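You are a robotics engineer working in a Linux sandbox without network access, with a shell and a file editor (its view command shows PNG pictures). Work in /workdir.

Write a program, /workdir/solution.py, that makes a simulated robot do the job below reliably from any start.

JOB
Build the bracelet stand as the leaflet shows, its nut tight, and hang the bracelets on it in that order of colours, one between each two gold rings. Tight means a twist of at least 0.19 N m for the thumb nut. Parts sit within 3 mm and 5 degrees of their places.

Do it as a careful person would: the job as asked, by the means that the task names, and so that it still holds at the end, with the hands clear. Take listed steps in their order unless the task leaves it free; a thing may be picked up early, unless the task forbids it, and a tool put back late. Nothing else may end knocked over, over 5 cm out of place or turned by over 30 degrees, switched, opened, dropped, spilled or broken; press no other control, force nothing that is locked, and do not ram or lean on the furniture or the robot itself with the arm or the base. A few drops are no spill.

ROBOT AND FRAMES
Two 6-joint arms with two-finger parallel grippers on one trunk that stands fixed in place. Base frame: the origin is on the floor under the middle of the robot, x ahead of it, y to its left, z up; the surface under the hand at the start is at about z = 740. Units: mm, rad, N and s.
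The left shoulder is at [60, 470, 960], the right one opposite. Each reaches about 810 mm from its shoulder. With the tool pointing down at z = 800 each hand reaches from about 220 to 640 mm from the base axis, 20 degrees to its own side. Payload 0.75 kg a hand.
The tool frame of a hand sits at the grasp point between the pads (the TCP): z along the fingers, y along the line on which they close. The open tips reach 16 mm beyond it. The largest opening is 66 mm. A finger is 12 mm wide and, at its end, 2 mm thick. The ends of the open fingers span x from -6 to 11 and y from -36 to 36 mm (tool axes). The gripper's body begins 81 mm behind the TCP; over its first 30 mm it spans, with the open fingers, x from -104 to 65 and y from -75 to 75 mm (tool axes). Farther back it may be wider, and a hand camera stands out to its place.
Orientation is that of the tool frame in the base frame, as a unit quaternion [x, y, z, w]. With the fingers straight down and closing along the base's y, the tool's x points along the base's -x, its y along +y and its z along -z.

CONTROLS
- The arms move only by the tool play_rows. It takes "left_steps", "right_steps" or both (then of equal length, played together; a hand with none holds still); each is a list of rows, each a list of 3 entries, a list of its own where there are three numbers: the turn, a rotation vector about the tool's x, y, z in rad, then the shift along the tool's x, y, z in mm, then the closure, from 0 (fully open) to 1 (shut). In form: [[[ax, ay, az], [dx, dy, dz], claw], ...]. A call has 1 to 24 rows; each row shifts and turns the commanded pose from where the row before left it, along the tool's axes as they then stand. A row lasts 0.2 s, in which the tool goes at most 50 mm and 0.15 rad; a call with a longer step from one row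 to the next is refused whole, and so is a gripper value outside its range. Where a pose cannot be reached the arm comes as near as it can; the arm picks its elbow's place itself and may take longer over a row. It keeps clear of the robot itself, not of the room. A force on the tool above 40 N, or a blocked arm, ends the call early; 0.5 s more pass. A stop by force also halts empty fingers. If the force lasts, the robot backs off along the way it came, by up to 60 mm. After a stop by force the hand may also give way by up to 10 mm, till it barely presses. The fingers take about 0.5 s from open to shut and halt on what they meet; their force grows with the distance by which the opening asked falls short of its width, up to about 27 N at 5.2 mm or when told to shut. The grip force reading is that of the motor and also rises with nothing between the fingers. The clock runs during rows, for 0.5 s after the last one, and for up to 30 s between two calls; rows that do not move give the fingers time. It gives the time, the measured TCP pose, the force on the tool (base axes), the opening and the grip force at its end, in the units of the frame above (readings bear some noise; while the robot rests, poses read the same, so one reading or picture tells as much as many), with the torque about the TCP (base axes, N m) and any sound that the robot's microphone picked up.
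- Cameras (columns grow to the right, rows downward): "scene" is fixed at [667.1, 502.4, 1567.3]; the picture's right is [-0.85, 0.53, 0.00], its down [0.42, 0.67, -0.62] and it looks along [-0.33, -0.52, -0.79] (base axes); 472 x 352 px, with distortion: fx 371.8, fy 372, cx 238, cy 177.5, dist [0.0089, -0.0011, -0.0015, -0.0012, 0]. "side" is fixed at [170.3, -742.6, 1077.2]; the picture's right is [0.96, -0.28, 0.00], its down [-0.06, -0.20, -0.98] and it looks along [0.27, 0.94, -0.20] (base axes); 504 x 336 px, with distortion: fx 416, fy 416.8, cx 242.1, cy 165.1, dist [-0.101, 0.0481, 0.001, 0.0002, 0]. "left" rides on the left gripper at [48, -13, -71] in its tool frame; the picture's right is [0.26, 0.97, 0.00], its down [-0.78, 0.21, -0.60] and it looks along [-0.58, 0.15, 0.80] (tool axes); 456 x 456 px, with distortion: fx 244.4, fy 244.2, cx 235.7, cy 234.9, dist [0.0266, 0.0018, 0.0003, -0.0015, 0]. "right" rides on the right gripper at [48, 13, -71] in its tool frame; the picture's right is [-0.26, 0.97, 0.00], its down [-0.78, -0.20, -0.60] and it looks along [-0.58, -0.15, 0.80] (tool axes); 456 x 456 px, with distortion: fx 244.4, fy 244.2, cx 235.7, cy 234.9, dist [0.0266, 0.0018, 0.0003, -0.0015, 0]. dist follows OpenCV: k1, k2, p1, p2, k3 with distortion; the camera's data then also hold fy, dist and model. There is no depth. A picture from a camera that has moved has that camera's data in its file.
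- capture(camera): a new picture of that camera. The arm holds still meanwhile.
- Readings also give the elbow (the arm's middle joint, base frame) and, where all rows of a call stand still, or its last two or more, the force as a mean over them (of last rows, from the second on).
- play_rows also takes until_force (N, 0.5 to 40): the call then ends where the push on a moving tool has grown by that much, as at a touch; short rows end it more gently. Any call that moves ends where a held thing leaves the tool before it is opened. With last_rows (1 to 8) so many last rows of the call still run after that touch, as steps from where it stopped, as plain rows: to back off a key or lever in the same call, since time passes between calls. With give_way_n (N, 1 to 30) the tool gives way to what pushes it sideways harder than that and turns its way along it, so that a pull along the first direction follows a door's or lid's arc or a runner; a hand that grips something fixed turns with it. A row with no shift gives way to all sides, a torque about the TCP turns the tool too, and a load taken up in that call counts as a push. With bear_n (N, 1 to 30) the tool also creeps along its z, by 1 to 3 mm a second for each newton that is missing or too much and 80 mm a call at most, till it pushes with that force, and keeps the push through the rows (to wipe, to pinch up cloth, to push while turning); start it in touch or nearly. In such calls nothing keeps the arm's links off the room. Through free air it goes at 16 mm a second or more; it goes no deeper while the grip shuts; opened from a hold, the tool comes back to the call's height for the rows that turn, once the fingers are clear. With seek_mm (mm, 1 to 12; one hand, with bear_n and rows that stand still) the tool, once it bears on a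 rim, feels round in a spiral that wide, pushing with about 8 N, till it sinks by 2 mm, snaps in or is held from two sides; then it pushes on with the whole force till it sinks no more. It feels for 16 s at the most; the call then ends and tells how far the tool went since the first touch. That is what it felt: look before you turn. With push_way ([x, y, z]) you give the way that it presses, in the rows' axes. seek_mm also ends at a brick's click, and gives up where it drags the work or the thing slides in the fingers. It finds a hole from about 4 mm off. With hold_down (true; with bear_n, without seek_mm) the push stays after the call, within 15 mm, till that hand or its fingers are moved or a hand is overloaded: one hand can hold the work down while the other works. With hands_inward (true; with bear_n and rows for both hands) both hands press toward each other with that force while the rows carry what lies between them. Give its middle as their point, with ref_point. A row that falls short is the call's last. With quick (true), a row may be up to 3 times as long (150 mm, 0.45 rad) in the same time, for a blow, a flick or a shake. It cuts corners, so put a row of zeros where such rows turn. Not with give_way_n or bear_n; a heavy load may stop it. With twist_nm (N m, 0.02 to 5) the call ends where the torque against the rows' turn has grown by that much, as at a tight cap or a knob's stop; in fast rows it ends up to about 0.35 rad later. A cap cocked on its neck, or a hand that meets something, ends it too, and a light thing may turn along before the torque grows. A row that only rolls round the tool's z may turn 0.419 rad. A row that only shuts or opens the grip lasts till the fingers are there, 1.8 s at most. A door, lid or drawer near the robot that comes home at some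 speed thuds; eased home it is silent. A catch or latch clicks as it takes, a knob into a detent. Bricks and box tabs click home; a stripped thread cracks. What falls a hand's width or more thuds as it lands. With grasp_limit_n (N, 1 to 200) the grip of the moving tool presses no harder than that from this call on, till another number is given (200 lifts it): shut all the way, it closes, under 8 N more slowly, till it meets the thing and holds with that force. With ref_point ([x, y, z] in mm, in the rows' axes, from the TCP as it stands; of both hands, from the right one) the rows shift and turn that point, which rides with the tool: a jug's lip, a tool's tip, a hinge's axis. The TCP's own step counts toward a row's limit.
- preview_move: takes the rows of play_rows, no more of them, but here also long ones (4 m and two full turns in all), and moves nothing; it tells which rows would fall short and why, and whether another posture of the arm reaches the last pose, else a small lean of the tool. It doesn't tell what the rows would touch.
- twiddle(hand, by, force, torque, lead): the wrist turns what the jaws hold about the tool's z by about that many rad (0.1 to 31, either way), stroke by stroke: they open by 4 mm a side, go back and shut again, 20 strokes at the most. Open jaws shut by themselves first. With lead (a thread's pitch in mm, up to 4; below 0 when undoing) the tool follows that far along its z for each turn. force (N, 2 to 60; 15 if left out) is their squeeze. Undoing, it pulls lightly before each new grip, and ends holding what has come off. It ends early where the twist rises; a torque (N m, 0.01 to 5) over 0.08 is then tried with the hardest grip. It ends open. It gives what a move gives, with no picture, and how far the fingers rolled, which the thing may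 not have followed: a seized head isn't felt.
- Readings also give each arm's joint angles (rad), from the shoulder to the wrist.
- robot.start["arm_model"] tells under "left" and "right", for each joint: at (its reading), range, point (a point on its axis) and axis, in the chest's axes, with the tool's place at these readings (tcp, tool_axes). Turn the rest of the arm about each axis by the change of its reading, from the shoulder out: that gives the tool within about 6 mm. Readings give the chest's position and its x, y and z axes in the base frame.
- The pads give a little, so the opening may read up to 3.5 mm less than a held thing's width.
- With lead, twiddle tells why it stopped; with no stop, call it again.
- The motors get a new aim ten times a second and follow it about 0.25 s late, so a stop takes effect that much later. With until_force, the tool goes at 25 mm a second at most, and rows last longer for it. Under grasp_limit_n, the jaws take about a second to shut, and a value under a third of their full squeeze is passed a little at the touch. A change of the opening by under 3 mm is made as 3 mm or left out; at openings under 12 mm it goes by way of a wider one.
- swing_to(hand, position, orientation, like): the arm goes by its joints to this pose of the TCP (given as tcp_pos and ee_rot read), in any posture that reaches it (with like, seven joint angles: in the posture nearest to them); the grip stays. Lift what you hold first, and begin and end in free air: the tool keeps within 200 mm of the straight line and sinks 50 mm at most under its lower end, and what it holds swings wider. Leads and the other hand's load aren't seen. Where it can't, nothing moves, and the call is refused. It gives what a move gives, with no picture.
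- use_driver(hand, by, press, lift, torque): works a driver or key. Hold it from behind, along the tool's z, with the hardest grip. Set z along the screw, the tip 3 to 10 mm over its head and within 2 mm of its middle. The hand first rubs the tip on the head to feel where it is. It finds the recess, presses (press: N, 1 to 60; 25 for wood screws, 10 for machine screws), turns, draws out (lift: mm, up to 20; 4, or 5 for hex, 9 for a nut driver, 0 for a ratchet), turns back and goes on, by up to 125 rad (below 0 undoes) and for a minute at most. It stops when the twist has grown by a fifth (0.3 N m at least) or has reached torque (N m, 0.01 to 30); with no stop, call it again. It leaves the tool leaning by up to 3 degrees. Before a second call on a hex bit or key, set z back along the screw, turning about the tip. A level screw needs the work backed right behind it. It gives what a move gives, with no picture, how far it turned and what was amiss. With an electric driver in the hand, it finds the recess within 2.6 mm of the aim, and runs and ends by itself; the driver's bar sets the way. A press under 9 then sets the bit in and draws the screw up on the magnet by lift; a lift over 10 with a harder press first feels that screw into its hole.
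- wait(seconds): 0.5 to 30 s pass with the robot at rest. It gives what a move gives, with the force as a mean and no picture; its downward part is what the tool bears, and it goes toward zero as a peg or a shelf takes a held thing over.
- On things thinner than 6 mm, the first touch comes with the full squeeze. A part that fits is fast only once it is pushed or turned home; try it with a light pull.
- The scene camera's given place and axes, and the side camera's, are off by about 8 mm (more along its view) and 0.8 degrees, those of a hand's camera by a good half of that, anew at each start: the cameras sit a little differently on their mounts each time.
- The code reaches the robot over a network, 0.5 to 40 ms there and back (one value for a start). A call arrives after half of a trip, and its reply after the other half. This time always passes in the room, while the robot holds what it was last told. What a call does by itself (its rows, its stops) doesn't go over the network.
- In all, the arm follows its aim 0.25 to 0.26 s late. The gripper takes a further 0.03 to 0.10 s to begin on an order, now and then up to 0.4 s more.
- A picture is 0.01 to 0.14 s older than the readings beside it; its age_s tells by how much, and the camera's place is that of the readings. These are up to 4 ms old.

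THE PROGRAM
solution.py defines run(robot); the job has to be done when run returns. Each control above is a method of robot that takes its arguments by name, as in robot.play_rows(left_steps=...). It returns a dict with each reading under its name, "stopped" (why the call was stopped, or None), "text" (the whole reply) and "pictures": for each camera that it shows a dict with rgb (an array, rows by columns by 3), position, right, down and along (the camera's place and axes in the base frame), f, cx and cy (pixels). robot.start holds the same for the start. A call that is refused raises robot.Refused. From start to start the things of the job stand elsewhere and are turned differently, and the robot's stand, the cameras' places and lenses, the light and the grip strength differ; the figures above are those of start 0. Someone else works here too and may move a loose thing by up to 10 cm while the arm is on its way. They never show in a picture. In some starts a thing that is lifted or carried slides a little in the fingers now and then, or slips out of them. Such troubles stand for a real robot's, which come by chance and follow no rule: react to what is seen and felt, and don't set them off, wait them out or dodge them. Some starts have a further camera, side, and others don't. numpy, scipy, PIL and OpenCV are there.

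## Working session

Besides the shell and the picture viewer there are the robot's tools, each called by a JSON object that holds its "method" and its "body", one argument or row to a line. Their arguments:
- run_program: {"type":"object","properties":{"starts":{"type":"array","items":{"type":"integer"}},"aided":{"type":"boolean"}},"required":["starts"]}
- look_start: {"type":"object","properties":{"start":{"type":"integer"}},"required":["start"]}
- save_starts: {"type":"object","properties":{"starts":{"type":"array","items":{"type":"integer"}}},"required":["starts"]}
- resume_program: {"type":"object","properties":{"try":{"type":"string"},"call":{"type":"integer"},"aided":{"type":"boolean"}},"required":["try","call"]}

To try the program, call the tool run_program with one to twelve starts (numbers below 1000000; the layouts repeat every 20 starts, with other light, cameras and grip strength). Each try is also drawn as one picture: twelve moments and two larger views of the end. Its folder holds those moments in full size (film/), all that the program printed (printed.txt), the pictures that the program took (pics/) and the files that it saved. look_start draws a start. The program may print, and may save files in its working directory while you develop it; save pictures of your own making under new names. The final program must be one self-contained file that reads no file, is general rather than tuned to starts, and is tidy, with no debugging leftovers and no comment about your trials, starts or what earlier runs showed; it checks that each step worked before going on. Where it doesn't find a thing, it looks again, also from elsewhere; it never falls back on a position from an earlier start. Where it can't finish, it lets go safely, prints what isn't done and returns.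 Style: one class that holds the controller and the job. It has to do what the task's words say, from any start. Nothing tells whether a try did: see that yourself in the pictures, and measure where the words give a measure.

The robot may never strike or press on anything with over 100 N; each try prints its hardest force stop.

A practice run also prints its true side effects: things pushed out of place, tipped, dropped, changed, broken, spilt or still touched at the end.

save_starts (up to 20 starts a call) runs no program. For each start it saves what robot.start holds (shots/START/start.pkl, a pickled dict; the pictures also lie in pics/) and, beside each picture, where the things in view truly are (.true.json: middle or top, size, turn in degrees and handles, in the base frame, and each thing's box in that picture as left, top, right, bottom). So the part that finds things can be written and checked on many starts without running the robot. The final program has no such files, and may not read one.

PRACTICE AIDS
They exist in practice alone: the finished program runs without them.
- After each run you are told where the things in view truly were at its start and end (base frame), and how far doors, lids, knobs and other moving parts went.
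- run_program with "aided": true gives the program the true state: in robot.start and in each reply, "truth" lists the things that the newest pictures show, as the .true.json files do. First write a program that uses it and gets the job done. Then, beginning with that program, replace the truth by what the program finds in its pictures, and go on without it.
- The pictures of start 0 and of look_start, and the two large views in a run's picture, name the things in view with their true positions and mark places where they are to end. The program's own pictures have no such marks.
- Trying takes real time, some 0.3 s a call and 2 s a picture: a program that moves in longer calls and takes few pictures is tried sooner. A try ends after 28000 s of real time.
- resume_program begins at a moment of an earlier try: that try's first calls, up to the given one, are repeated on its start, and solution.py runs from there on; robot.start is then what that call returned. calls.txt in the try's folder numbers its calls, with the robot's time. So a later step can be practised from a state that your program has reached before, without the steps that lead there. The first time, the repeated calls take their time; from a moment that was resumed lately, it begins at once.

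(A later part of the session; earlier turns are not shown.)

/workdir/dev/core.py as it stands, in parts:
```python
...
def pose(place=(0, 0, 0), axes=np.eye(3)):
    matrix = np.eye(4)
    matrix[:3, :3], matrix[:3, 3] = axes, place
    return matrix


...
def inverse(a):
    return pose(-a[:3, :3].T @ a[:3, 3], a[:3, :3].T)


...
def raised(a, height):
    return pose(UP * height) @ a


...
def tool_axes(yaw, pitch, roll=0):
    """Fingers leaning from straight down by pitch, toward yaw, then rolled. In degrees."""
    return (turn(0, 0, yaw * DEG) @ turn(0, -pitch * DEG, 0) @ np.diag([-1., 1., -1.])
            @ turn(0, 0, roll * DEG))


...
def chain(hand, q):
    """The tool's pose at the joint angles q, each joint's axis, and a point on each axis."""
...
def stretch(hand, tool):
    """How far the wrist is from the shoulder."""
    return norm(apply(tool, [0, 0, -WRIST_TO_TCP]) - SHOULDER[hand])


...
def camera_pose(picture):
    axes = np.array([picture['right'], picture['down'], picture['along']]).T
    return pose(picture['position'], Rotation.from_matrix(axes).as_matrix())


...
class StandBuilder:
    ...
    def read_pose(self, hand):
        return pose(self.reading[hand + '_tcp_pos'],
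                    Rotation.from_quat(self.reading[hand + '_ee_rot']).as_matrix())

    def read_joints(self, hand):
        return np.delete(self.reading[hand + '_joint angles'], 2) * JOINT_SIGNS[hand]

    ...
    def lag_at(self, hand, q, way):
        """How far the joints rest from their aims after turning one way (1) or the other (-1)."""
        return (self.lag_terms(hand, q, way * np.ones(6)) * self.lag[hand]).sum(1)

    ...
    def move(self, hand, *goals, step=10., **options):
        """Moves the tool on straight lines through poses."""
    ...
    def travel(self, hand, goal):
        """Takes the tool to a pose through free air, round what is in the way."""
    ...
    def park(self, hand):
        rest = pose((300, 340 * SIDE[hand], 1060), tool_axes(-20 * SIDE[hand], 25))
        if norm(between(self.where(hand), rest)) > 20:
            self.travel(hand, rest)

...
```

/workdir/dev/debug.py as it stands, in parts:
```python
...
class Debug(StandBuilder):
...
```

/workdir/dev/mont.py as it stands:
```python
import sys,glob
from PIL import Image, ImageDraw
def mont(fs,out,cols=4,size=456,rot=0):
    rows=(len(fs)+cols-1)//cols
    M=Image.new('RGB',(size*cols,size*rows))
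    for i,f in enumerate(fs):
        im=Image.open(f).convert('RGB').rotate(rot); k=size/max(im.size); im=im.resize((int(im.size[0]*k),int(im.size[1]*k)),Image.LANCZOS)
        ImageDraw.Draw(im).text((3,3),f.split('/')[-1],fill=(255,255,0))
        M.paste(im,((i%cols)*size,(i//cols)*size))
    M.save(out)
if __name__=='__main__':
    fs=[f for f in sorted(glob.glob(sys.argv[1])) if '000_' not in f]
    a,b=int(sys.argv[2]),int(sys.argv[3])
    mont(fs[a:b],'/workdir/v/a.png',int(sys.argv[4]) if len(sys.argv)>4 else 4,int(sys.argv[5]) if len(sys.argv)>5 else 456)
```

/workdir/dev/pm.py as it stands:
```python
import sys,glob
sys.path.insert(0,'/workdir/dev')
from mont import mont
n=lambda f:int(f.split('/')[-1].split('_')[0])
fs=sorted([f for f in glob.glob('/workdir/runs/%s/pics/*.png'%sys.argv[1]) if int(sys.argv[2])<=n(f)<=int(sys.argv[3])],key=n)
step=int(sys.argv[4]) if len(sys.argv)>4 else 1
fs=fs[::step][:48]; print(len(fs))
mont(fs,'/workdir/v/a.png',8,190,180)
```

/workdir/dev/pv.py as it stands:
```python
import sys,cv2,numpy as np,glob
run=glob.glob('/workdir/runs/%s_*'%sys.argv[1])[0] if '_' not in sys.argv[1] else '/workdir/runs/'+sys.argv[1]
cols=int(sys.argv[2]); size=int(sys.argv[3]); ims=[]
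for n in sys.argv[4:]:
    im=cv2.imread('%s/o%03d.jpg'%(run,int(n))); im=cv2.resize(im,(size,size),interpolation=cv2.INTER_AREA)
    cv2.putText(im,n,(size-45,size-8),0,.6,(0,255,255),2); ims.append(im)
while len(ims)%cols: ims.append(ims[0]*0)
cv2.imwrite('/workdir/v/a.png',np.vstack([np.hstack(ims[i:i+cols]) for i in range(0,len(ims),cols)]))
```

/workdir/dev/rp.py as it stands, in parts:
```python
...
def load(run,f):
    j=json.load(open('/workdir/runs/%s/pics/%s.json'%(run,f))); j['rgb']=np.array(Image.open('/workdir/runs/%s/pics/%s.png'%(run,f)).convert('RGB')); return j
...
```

```bash
cd /workdir && sed -n '40,175p' runs/059_start96/log.txt | grep -v " pic " | cut -c1-150 | sed -n '1,9p;30,75p'; python dev/pv.py 059_start96 4 450 $(grep -B2 -m1 "PECK post" runs/059_start96/log.txt | grep -o "pic [0-9]*" | cut -d' ' -f2) $(grep -B2 -m1 "SEAT post" runs/059_start96/log.txt | grep -o "pic [0-9]*" | cut -d' ' -f2); grep -h "PECK" runs/05[79]*/log.txt | awk '{print $(NF-6), $(NF-3)}' | tr -d ',' | sort -k1,1 -k2,2n | awk '{a[$1]=a[$1]" "$2} END {for (k in a) print k, a[k]}'
```

```text
[  80.9]   move l 33 [555.  83. 862.] e [ -2.  -1.  -7.  39.  -3. -37.] [-0.9 -3.1  2.1] F [-3.5, 4.5, 2.3]
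[  80.9] OBSERVER [554.6  82.9 862.2] [ 6.1 -6.4 -4.7]
[  83.7]   move r 7 [590.  21. 857.] e [ 1.  1. -1.  3.  7. -0.] [-1.1  0.2 -1.4] F [0.4, 0.4, 1.4]
[  85.6]   move r 3 [590.  21. 851.] e [ 1.  0.  8. -8. -6.  6.] [-1.1 -0.4 -2.7] F [-1.0, -0.5, 1.9]
[  87.7]   move r 4 [592.  21. 859.] e [ -2.   1.  -2.  16.  -0. -19.] [ 0.7 -0.   0.5] F [3.8, 3.1, -4.4]
[  89.6]   move r 3 [593.  20. 855.] e [ -1.   1.  -2. -13.  -3.   6.] [ 1.8 -0.9  0.5] F [0.6, -0.4, 1.5]
[  91.5]   move r 3 [590.  20. 856.] e [-0.  2.  4.  4. -0. -2.] [-0.6 -0.7 -2.8] F [3.8, 3.9, -4.4]
[  93.2]   move r 2 [590.  22. 855.] e [  3.  -3.   2. -10.  -2.  12.] [-1.1  1.   1.2] F [-5.4, -5.2, 1.4]
[  93.2] HOVER post [0.19, 0.44, 4.89, 0.14, -0.14, -0.17]
[ 175.5]   move r 36 [ 298. -338. 1057.] e [ 6. -1. 11.  5. -7.  6.] [-2.1  1.8 -3.1] F [2.6, 2.0, 2.7]
[ 175.5] FOUND post [59.17, -1.16, 2.0, -3.88, 3.2, -0.24] [(3.09, [0.47, 0.61], [61.0, -0.0, 6.0], [-0.0, 0.0, 1.0]), (1.58, [0.39, 0.21], [61.0, -0.
[ 191.5]   move l 39 [520.  27. 995.] e [ -7.   8. -22.   7.  16. -18.] [-2.1 -2.6  1.7] F [-9.6, 8.1, -2.7]
[ 194.6]   move l 9 [577. 129. 978.] e [-2. -2.  1. -1. -6.  0.] [-0.  -1.7  1.3] F [12.9, -6.5, 1.3]
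[ 200.4]   move l 22 [477. 103. 935.] e [ 0. -3.  6.  2. -7.  5.] [-1.1  0.1 -0.1] F [4.3, -5.1, -2.4]
[ 207.0]   move l 23 [ 299.  341. 1057.] e [ 4. -2. 11. -5. -6.  4.] [-1.   0.9 -3.1] F [2.0, -2.4, 1.5]
[ 207.0] FOUND post [58.42, -1.35, 0.61, -4.06, 3.21, -0.17] [(5.1, [0.51, 0.54, 0.58], [59.0, -1.0, 2.0], [0.1, 0.1, 1.0]), (5.1, [0.51, 0.54, 0.58],
[ 207.0] PICK post left 8.4 [ 8.5 -0.5 -5.2] [58.42, -1.35, 0.61, -4.06, 3.21, -0.17]
[ 221.3]   move l 35 [541.  33. 878.] e [-4. -5.  3.  2. -3. -6.] [-1.8 -2.4  2.6] F [-4.1, 5.0, 2.5]
[ 223.8]   move l 7 [564.  30. 865.] e [-8.  1. -3. -3.  5.  2.] [-3.  -3.3  0.5] F [-5.0, 5.1, 1.9]
[ 227.2]   move l 11 [590.  32. 850.] e [ 0.  3. -1.  4. -3. -5.] [ 0.3 -0.3 -1.2] F [-6.0, 5.6, 2.2]
[ 228.7]   move l 2 [589.  33. 849.] e [-2.  7. -6. -5.  5.  8.] [-0.5 -0.3 -2.5] F [1.9, -2.8, -3.5]
[ 230.4]   move l 3 [590.  32. 854.] e [-2. -0. -4.  6.  4. -5.] [ 0.3 -0.7  2.4] F [4.9, -6.0, -3.7]
[ 232.1]   move l 3 [591.  32. 854.] e [ 0. -2.  1.  4. -5.  1.] [ 0.4 -1.1  1.8] F [5.5, -7.8, -3.0]
[ 235.4]   move l 2 [590.  32. 852.] e [-0.  0.  0.  0. -0. -0.] [-0.   0.  -0.1] F [4.7, -6.4, -1.2]
[ 235.4] TURN post left inf width 16.8
[ 244.1]   move r 28 [ 547. -105.  911.] e [ -7.   0. -11.  -6.   6.   9.] [ 3.9 -2.1  3.5] F [-5.5, -2.1, 0.2]
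[ 244.1] OBSERVER [ 547.1 -105.1  911. ] [ 3.5  6.  -7.2]
[ 247.0]   move l 8 [586.  28. 841.] e [ 2.  3. -7. -7.  2.  8.] [ 1.3  0.6 -0.2] F [-4.4, 4.7, 2.0]
[ 247.0] SEAT post [0.38, 0.21, -21.01, -0.09, 0.34, 0.04]
[ 251.9]   move l 9 [549.  29. 868.] e [ 3. -4. -5. -1.  2.  6.] [2.2 0.4 4.6] F [5.7, -8.3, -3.5]
[ 251.9] LEFT post [-0.04, 0.16, -21.26, -0.18, 0.21, -0.05]
[ 251.9] MARK post call 127
[ 259.7]   move r 28 [ 298. -339. 1057.] e [ 0. -4. 12. 10. -6. -9.] [-2.4  0.7 -3.2] F [3.5, 2.4, 1.2]
[ 266.2]   move l 15 [358.  52. 825.] e [-1.  0. -1. 12.  5. -5.] [0.9 1.1 0.3] F [4.1, -5.4, -2.8]
[ 266.2] FOUND sleeve [-163.82, -3.18, -4.13, 0.16, 0.08, -118.39] [(1.62, [0.52], [-163.0, 0.0, -4.0], [0.0, 0.0, 1.0]), (1.62, [0.52], [-165.0, 0.0,
[ 266.2] PICK sleeve left 5.9 [ 6.9 -3.8 -6.2] [-163.82, -3.18, -4.13, 0.16, 0.08, -118.39]
[ 273.2]   move l 12 [328.  52. 795.] e [ 4.  3. -3.  1. -0.  8.] [ 1.8  0.3 -0.5] F [0.9, -0.7, 2.2]
[ 275.7]   move l 7 [344.  42. 777.] e [-1. -4.  8.  4. -4. -2.] [-2.1  1.3 -0.7] F [-2.1, 4.1, 2.5]
[ 278.9]   move l 10 [363.  32. 761.] e [  1.  -2.   6.  14.  -4. -12.] [-1.1  0.7 -0.7] F [-2.1, 2.4, 2.7]
[ 284.3]   move l 13 [363.  31. 804.] e [-0.  4. -4. -8. -0.  1.] [ 0.3 -0.2 -1.3] F [2.5, -4.8, -5.1]
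[ 284.3] TURN sleeve left 6.3 width 31.1
[ 291.4]   move l 25 [584.  25. 981.] e [ -3.   9. -10. -14.   7.   4.] [-2.3 -2.8 -3.8] F [-7.2, 9.2, -1.2]
[ 301.1]   move r 37 [601. -63. 951.] e [-0. -1. -2. -4. -4. -0.] [ 0.9 -0.3  0.8] F [-7.3, -3.0, 0.8]
[ 301.1] OBSERVER [601.3 -62.9 950.6] [ 1.7  9.4 -3.1]
[ 303.4]   move l 5 [585.  28. 965.] e [ 1. -1.  1. -6.  1.  0.] [-0.3  0.3 -0.3] F [-1.1, 0.8, 0.7]
[ 306.4]   move l 8 [586.  29. 941.] e [ 3. -3.  5.  1. -2. -4.] [0.8 1.5 0.5] F [-0.2, 2.0, -0.2]
[ 309.3]   move l 8 [585.  27. 923.] e [ -1.   5. -14.  -2.   7.   3.] [ 0.3 -1.2  1.2] F [-0.1, -0.8, 1.2]
[ 311.5]   move l 4 [584.  27. 917.] e [ 0. -1.  0. -4. -2.  3.] [-0.3 -0.5  0.3] F [0.2, -0.9, 1.9]
[ 311.5] HOVER sleeve [-0.06, -0.47, 148.46, -0.05, -0.34, -90.6]
[ 316.4]   move l 18 [585.  26. 907.] e [ -1.   7. -10.   0.   5.   1.] [ 0.2 -1.  -0.7] F [10.0, -11.3, -2.9]
[ 316.4] PECK sleeve [-0.22, -0.42, 138.26, 0.07, -0.33, -90.15]
[ 319.6]   move l 9 [585.  26. 881.] e [ 0. -2.  1.  3. -1. -1.] [0.4 0.1 1.4] F [0.1, -0.5, 1.6]
nut  33.49 33.57 33.61 33.65 33.76 33.82 33.9 33.95 33.96 33.99 34.01 34.05 34.11 34.11 35.61 35.78 37.18 37.84 37.87
post  -7.58 -6.14 -5.75 -5.68 -5.29 -5.14 -4.78 -4.72 -4.44 -3.88 -3.74 -3.21 -3.16 -3.16 -2.57 -2.42 -1.36 -0.83 -0.8 -0.67 -0.35 -0.35 -0.27
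sleeve  134.86 136.59 136.91 137.01 138.08 138.26 138.26 139.14 139.15 139.18 139.32 139.87 140.0 140.21 140.46 140.48 141.09 141.46 143.92 144.22
bar  184.12 184.63 185.53 186.04 186.21 186.49 186.73 186.74 187.17 187.26 187.33 187.83 187.93 188.1 189.17 190.35 193.23 193.3 193.51
```

View /workdir/v/a.png

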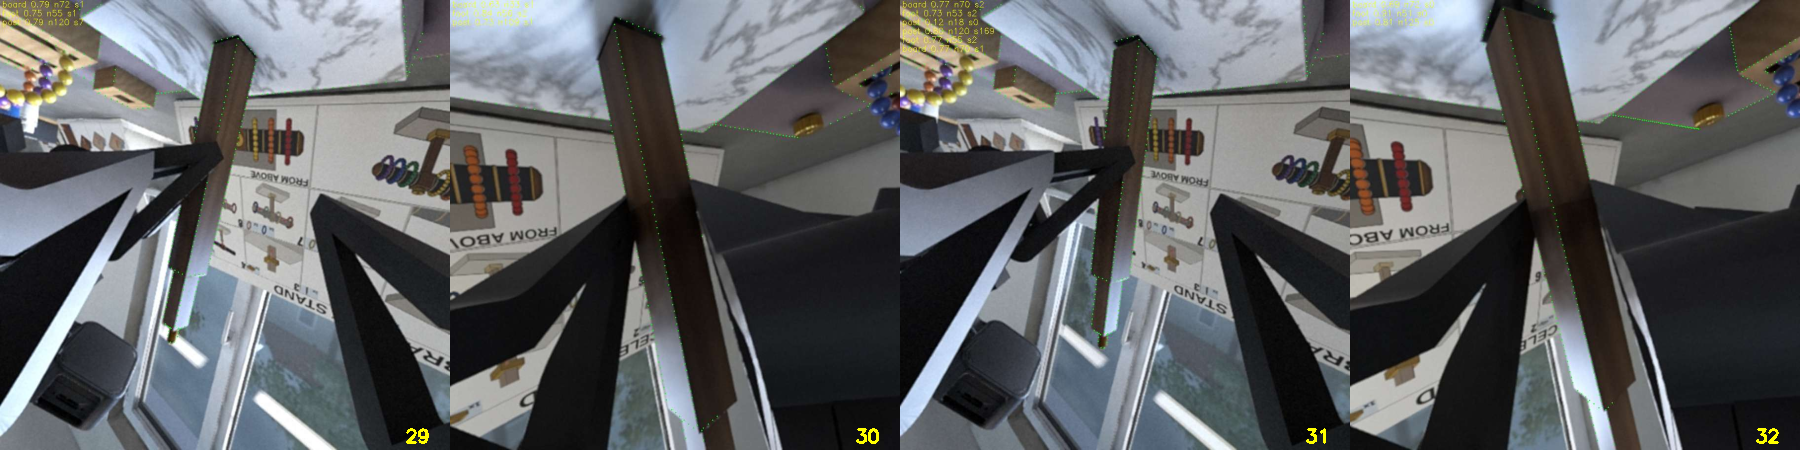

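```bash
cd /workdir && cat dev/b.sh; tail -22 dev/debug.py; grep -h -A14 "PECK nut.* 35\.[0-9]*," runs/05[79]*/log.txt | grep "PECK\|LEFT" | cut -c1-100; cat > dev/x_st.py <<'E'
def run(robot):
    b=Debug(robot); h='left'; st=robot.start
    m0=inverse(pose(st[h+'_tcp_pos'],Rotation.from_quat(st[h+'_ee_rot']).as_matrix()))@camera_pose(st['pictures'][h])
    T=camera_pose({"position": [505.3, 8.4, 1002.0], "right": [-0.1862, 0.9496, -0.2525], "down": [-0.0105, 0.255, 0.9669], "along": [0.9824, 0.1827, -0.0375]})@inverse(m0)
    b.site=pose((535,35,752)); b.park('right')
    def rep(tag,goal):
        e=b.moves[-1][2]; q=b.read_joints(h)
        print(tag,'s %.1f %.1f aim %.1f'%(stretch(h,goal),stretch(h,b.read_pose(h)),stretch(h,b.aim[h])),'e',(e*1000).round().astype(int)[1:3],'d',chain(h,q)[0][:3,3]-chain(h,q-e)[0][:3,3],'lag',(b.lag_at(h,q,0)*1000).round()[1:3],((b.lag_at(h,q,-1)-b.lag_at(h,q,0))*1000).round()[1:3])
    for dx in (-15,0,6):
        b.travel(h,pose((600,260,900),tool_axes(-68,48)))
        g=pose((dx,0,0))@T
        try:
            b.travel(h,g); rep('T',g)
            for z in (-15,-19,-23.5,-19,0,-15):
                b.move(h,raised(g,z),step=5); rep(z,raised(g,z))
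        except RuntimeError as e: print(e)
E
sh dev/b.sh x_st.py
```

```text
#!/bin/sh
# b.sh experiment.py : builds solution.py from the sources, the debug class and an experiment
cd /workdir
cat src/a_*.py src/b_*.py src/c_*.py $(ls src/[d-y]_*.py 2>/dev/null) dev/debug.py > dev/core.py
[ -n "$1" ] && cat dev/core.py dev/$1 > solution.py
exit 0

def begin(robot):
    b=Debug(robot)
    for h in HANDS: b.find_fingers(dict(robot.start['pictures'][h],camera=h+' camera'))
    b.capture('scene'); b.pic=None
    b.cheat(); return b
def trial(b,job):
    try: job(b)
    except Enough as e: print('enough',e)
    except Exception as e: print('FAILED',repr(e),[f.name+':'+str(f.lineno) for f in traceback.extract_tb(e.__traceback__)])
    b.flush(); pickle.dump(b.moves,open('moves.pkl','wb')); print('cpu',time.process_time()-b.t0)
def survey(b):
    B=b.where('board')
    for h in HANDS: b.look(h)
    for h in HANDS:
        b.view(h,apply(B,[(20,100*SIDE[h],20)]),-35*SIDE[h],55,290)
        b.view(h,apply(B,[(60,30*SIDE[h],20)]),-45*SIDE[h],35,220)
        b.park(h)
def resume_snap(robot,path):
    calls=int([l for l in open(os.path.dirname(path)+'/calls.txt') if 'capture' in l][int(path[-7:-4])-1].split()[0])
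    b,pic=restore(path); b.moves=[]; b.t0=time.process_time(); b.robot=Counted(robot); b.robot.start=pickle.load(open(os.path.dirname(path)+'/start.pkl','rb')); b.robot.calls=calls
    print('resumed at',calls,b.reading['clock'],robot.start.get('clock')); return b
[ 386.9] PECK nut [0.23, -0.13, 35.61, -0.43, -0.47, 75.27]
[ 396.0] LEFT nut [-0.29, -0.09, 33.68, -1.74, -0.25, 6.9]
[ 378.8] PECK nut [-0.16, -0.14, 35.78, -0.03, 0.52, 74.25]
[ 387.7] LEFT nut [-0.01, 0.05, 33.61, 1.41, -1.46, 4.83]
```

{"method": "run_program", "body": {
  "starts": [101],
  "aided": true
}}

```text
start 101: the program ran to its end; ended at 77 s after 31 calls; force stops 0; side effects: none; picture: runs/062_start101/film.png
truly, at the start (base frame, mm): square post middle [638.0, -175.0, 846.0], turned -90.0 degrees; square sleeve middle [370.0, 42.0, 748.0], turned 132.0 degrees; velvet bar middle [430.0, 35.0, 780.0], turned -90.0 degrees; bead bracelet middle [527.0, 230.0, 792.0], turned -178.0 degrees; bead bracelet middle [527.0, -210.0, 792.0], turned -178.0 degrees; bead bracelet middle [527.0, -110.0, 792.0], turned -178.0 degrees; bead bracelet middle [527.0, 280.0, 792.0], turned -178.0 degrees; bead bracelet middle [527.0, 180.0, 792.0], turned -178.0 degrees; bead bracelet middle [527.0, -160.0, 792.0], turned -178.0 degrees; thumb nut middle [631.0, 245.0, 760.0], turned -30.0 degrees; bracelet board middle [535.0, 35.0, 761.0], turned -90.0 degrees; marble foot middle [595.0, 35.0, 765.0], turned -90.0 degrees
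truly, at the end (base frame, mm): square post middle [638.0, -175.0, 846.0], turned -90.0 degrees; square sleeve middle [370.0, 42.0, 748.0], turned 132.0 degrees; velvet bar middle [430.0, 35.0, 780.0], turned -90.0 degrees; bead bracelet middle [527.0, 230.0, 792.0], turned -178.0 degrees; bead bracelet middle [527.0, -210.0, 792.0], turned -178.0 degrees; bead bracelet middle [527.0, -110.0, 792.0], turned -178.0 degrees; bead bracelet middle [527.0, 280.0, 792.0], turned -178.0 degrees; bead bracelet middle [527.0, 180.0, 792.0], turned -178.0 degrees; bead bracelet middle [527.0, -160.0, 792.0], turned -178.0 degrees; thumb nut middle [631.0, 245.0, 760.0], turned -30.0 degrees; marble foot middle [595.0, 35.0, 765.0], turned -90.0 degrees; bracelet board middle [535.0, 35.0, 761.0], turned -90.0 degrees; bracelet stand leaflet middle [825.0, -4.0, 873.0], turned -84.0 degrees
T s 590.9 590.4 aim 591.7 e [-7  1] d [2.2 2.7 5.1] lag [12.  6.] [17.  7.]
-15 s 587.0 588.3 aim 586.9 e [ 14 -17] d [ 1.3  1.  -3.7] lag [19. -2.] [17. 10.]
-19 s 586.1 585.3 aim 585.1 e [-2  5] d [ 0.1  0.3 -1.4] lag [18. -0.] [16. 10.]
-23.5 s 585.0 584.6 aim 584.2 e [-2  2] d [-0.9 -1.6  1.7] lag [18.  0.] [16. 10.]
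-19 s 586.1 586.8 aim 586.9 e [ -1 -13] d [ 1.3 -0.8  5.4] lag [18. -4.] [16.  7.]
0 s 590.9 591.4 aim 591.1 e [  5 -17] d [ 1.  -0.8  2.5] lag [19. -9.] [16.  6.]
-15 s 587.0 587.8 aim 585.9 e [  7 -14] d [ 0.4  0.1 -0.4] lag [ 22. -13.] [17.  7.]
T s 600.0 600.7 aim 600.3 e [  2 -18] d [1.8 2.3 4.3] lag [ 23. -13.] [17.  5.]
-15 s 596.3 597.3 aim 595.3 e [  6 -19] d [ 0.9 -0.3  3.1] lag [ 26. -23.] [18.  7.]
-19 s 595.3 593.4 aim 593.6 e [-17  32] d [-1.   0.4  0.8] lag [ 20. -11.] [17.  6.]
-23.5 s 594.3 595.0 aim 593.9 e [  4 -12] d [ 0.3 -0.2  1.8] lag [ 21. -15.] [16.  5.]
-19 s 595.3 596.3 aim 594.8 e [  2 -20] d [ 0.7 -1.7  6. ] lag [ 21. -20.] [16.  3.]
0 s 600.0 600.3 aim 599.3 e [ 7 -9] d [-0.1 -0.1 -1.8] lag [ 24. -23.] [16.  3.]
-15 s 596.3 596.0 aim 594.9 e [ 2 -2] d [ 1.4  1.4 -0.6] lag [ 25. -24.] [16.  3.]
T s 603.7 603.0 aim 601.8 e [  9 -23] d [0.6 0.1 1.4] lag [ 29. -24.] [16.  2.]
-15 s 600.0 599.9 aim 598.8 e [-8 -2] d [-1.2 -0.5  6.6] lag [ 25. -25.] [15.  2.]
-19 s 599.1 597.1 aim 597.7 e [-6 33] d [-0.6  1.6 -7.8] lag [ 23. -14.] [16.  1.]
-23.5 s 598.1 598.4 aim 597.5 e [  3 -14] d [ 0.7 -0.3  3.2] lag [ 24. -18.] [16.  0.]
-19 s 599.1 598.5 aim 598.3 e [-1  5] d [ 0.8 -0.4 -0.5] lag [ 24. -17.] [16.  1.]
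0 s 603.7 602.5 aim 601.4 e [  0 -19] d [0.  0.9 6.3] lag [ 23. -23.] [16.  0.]
-15 s 600.0 600.3 aim 599.0 e [11 -9] d [ 0.7  0.3 -4.4] lag [ 27. -26.] [15.  1.]
```

```bash
cd /workdir && ls runs/058_start96/film; cat runs/058_start96/printed.txt; wc -l runs/058_start96/calls.txt; python dev/pm.py 058_start96 36 640 6; python - <<'E'
import json,glob
L={}
for f in glob.glob('/workdir/shots/*/pics/*.true.json'):
    n=int(f.split('/')[3])%20; d=json.load(open(f)); d=d if isinstance(d,list) else d.get('things',d)
    for o in d:
        if 'leaflet' in o['name'] or 'board' in o['name']: L.setdefault(n,{})[o['name']]=o
print(L[0]['bracelet stand leaflet'])
for n in sorted(L):
    B=L[n]['bracelet board']['centre']
    print(n,[(k[:10],round(o['centre'][0]-B[0]),round(o['centre'][1]-B[1]),o['yaw']) for k,o in L[n].items() if k!='bracelet board'])
E
```

```text
00_0s.png
01_43s.png
02_92s.png
03_140s.png
04_229s.png
05_322s.png
06_500s.png
07_702s.png
08_868s.png
09_1020s.png
10_1259s.png
11_1410s.png
806 runs/058_start96/calls.txt
41
{'name': 'bracelet stand leaflet', 'centre': [714.0, -20.0, 873.0], 'size': [420.0, 193.0, 265.0], 'yaw': -85.0, 'tilt': 0, 'foot_top_z': [740.0, 1005.0], 'box': [-9, 253, 258, 478]}
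0 [('bracelet s', 279, -55, -85.0)]
1 []
2 [('bracelet s', 286, -68, -82.0)]
3 [('bracelet s', 277, -84, -84.0)]
4 [('bracelet s', 298, -27, -101.0)]
5 []
6 [('bracelet s', 284, 12, -90.0)]
7 [('bracelet s', 289, 55, -91.0)]
8 [('bracelet s', 296, 8, -95.0)]
9 [('bracelet s', 286, -2, -93.0)]
10 [('bracelet s', 297, 11, -99.0)]
11 [('bracelet s', 297, 82, -84.0)]
12 [('bracelet s', 296, 50, -98.0)]
13 [('bracelet s', 271, 51, -92.0)]
14 [('bracelet s', 292, 3, -92.0)]
15 [('bracelet s', 297, 65, -88.0)]
16 []
17 [('bracelet s', 290, -12, -87.0)]
18 [('bracelet s', 288, 17, -98.0)]
19 [('bracelet s', 293, -82, -84.0)]
```

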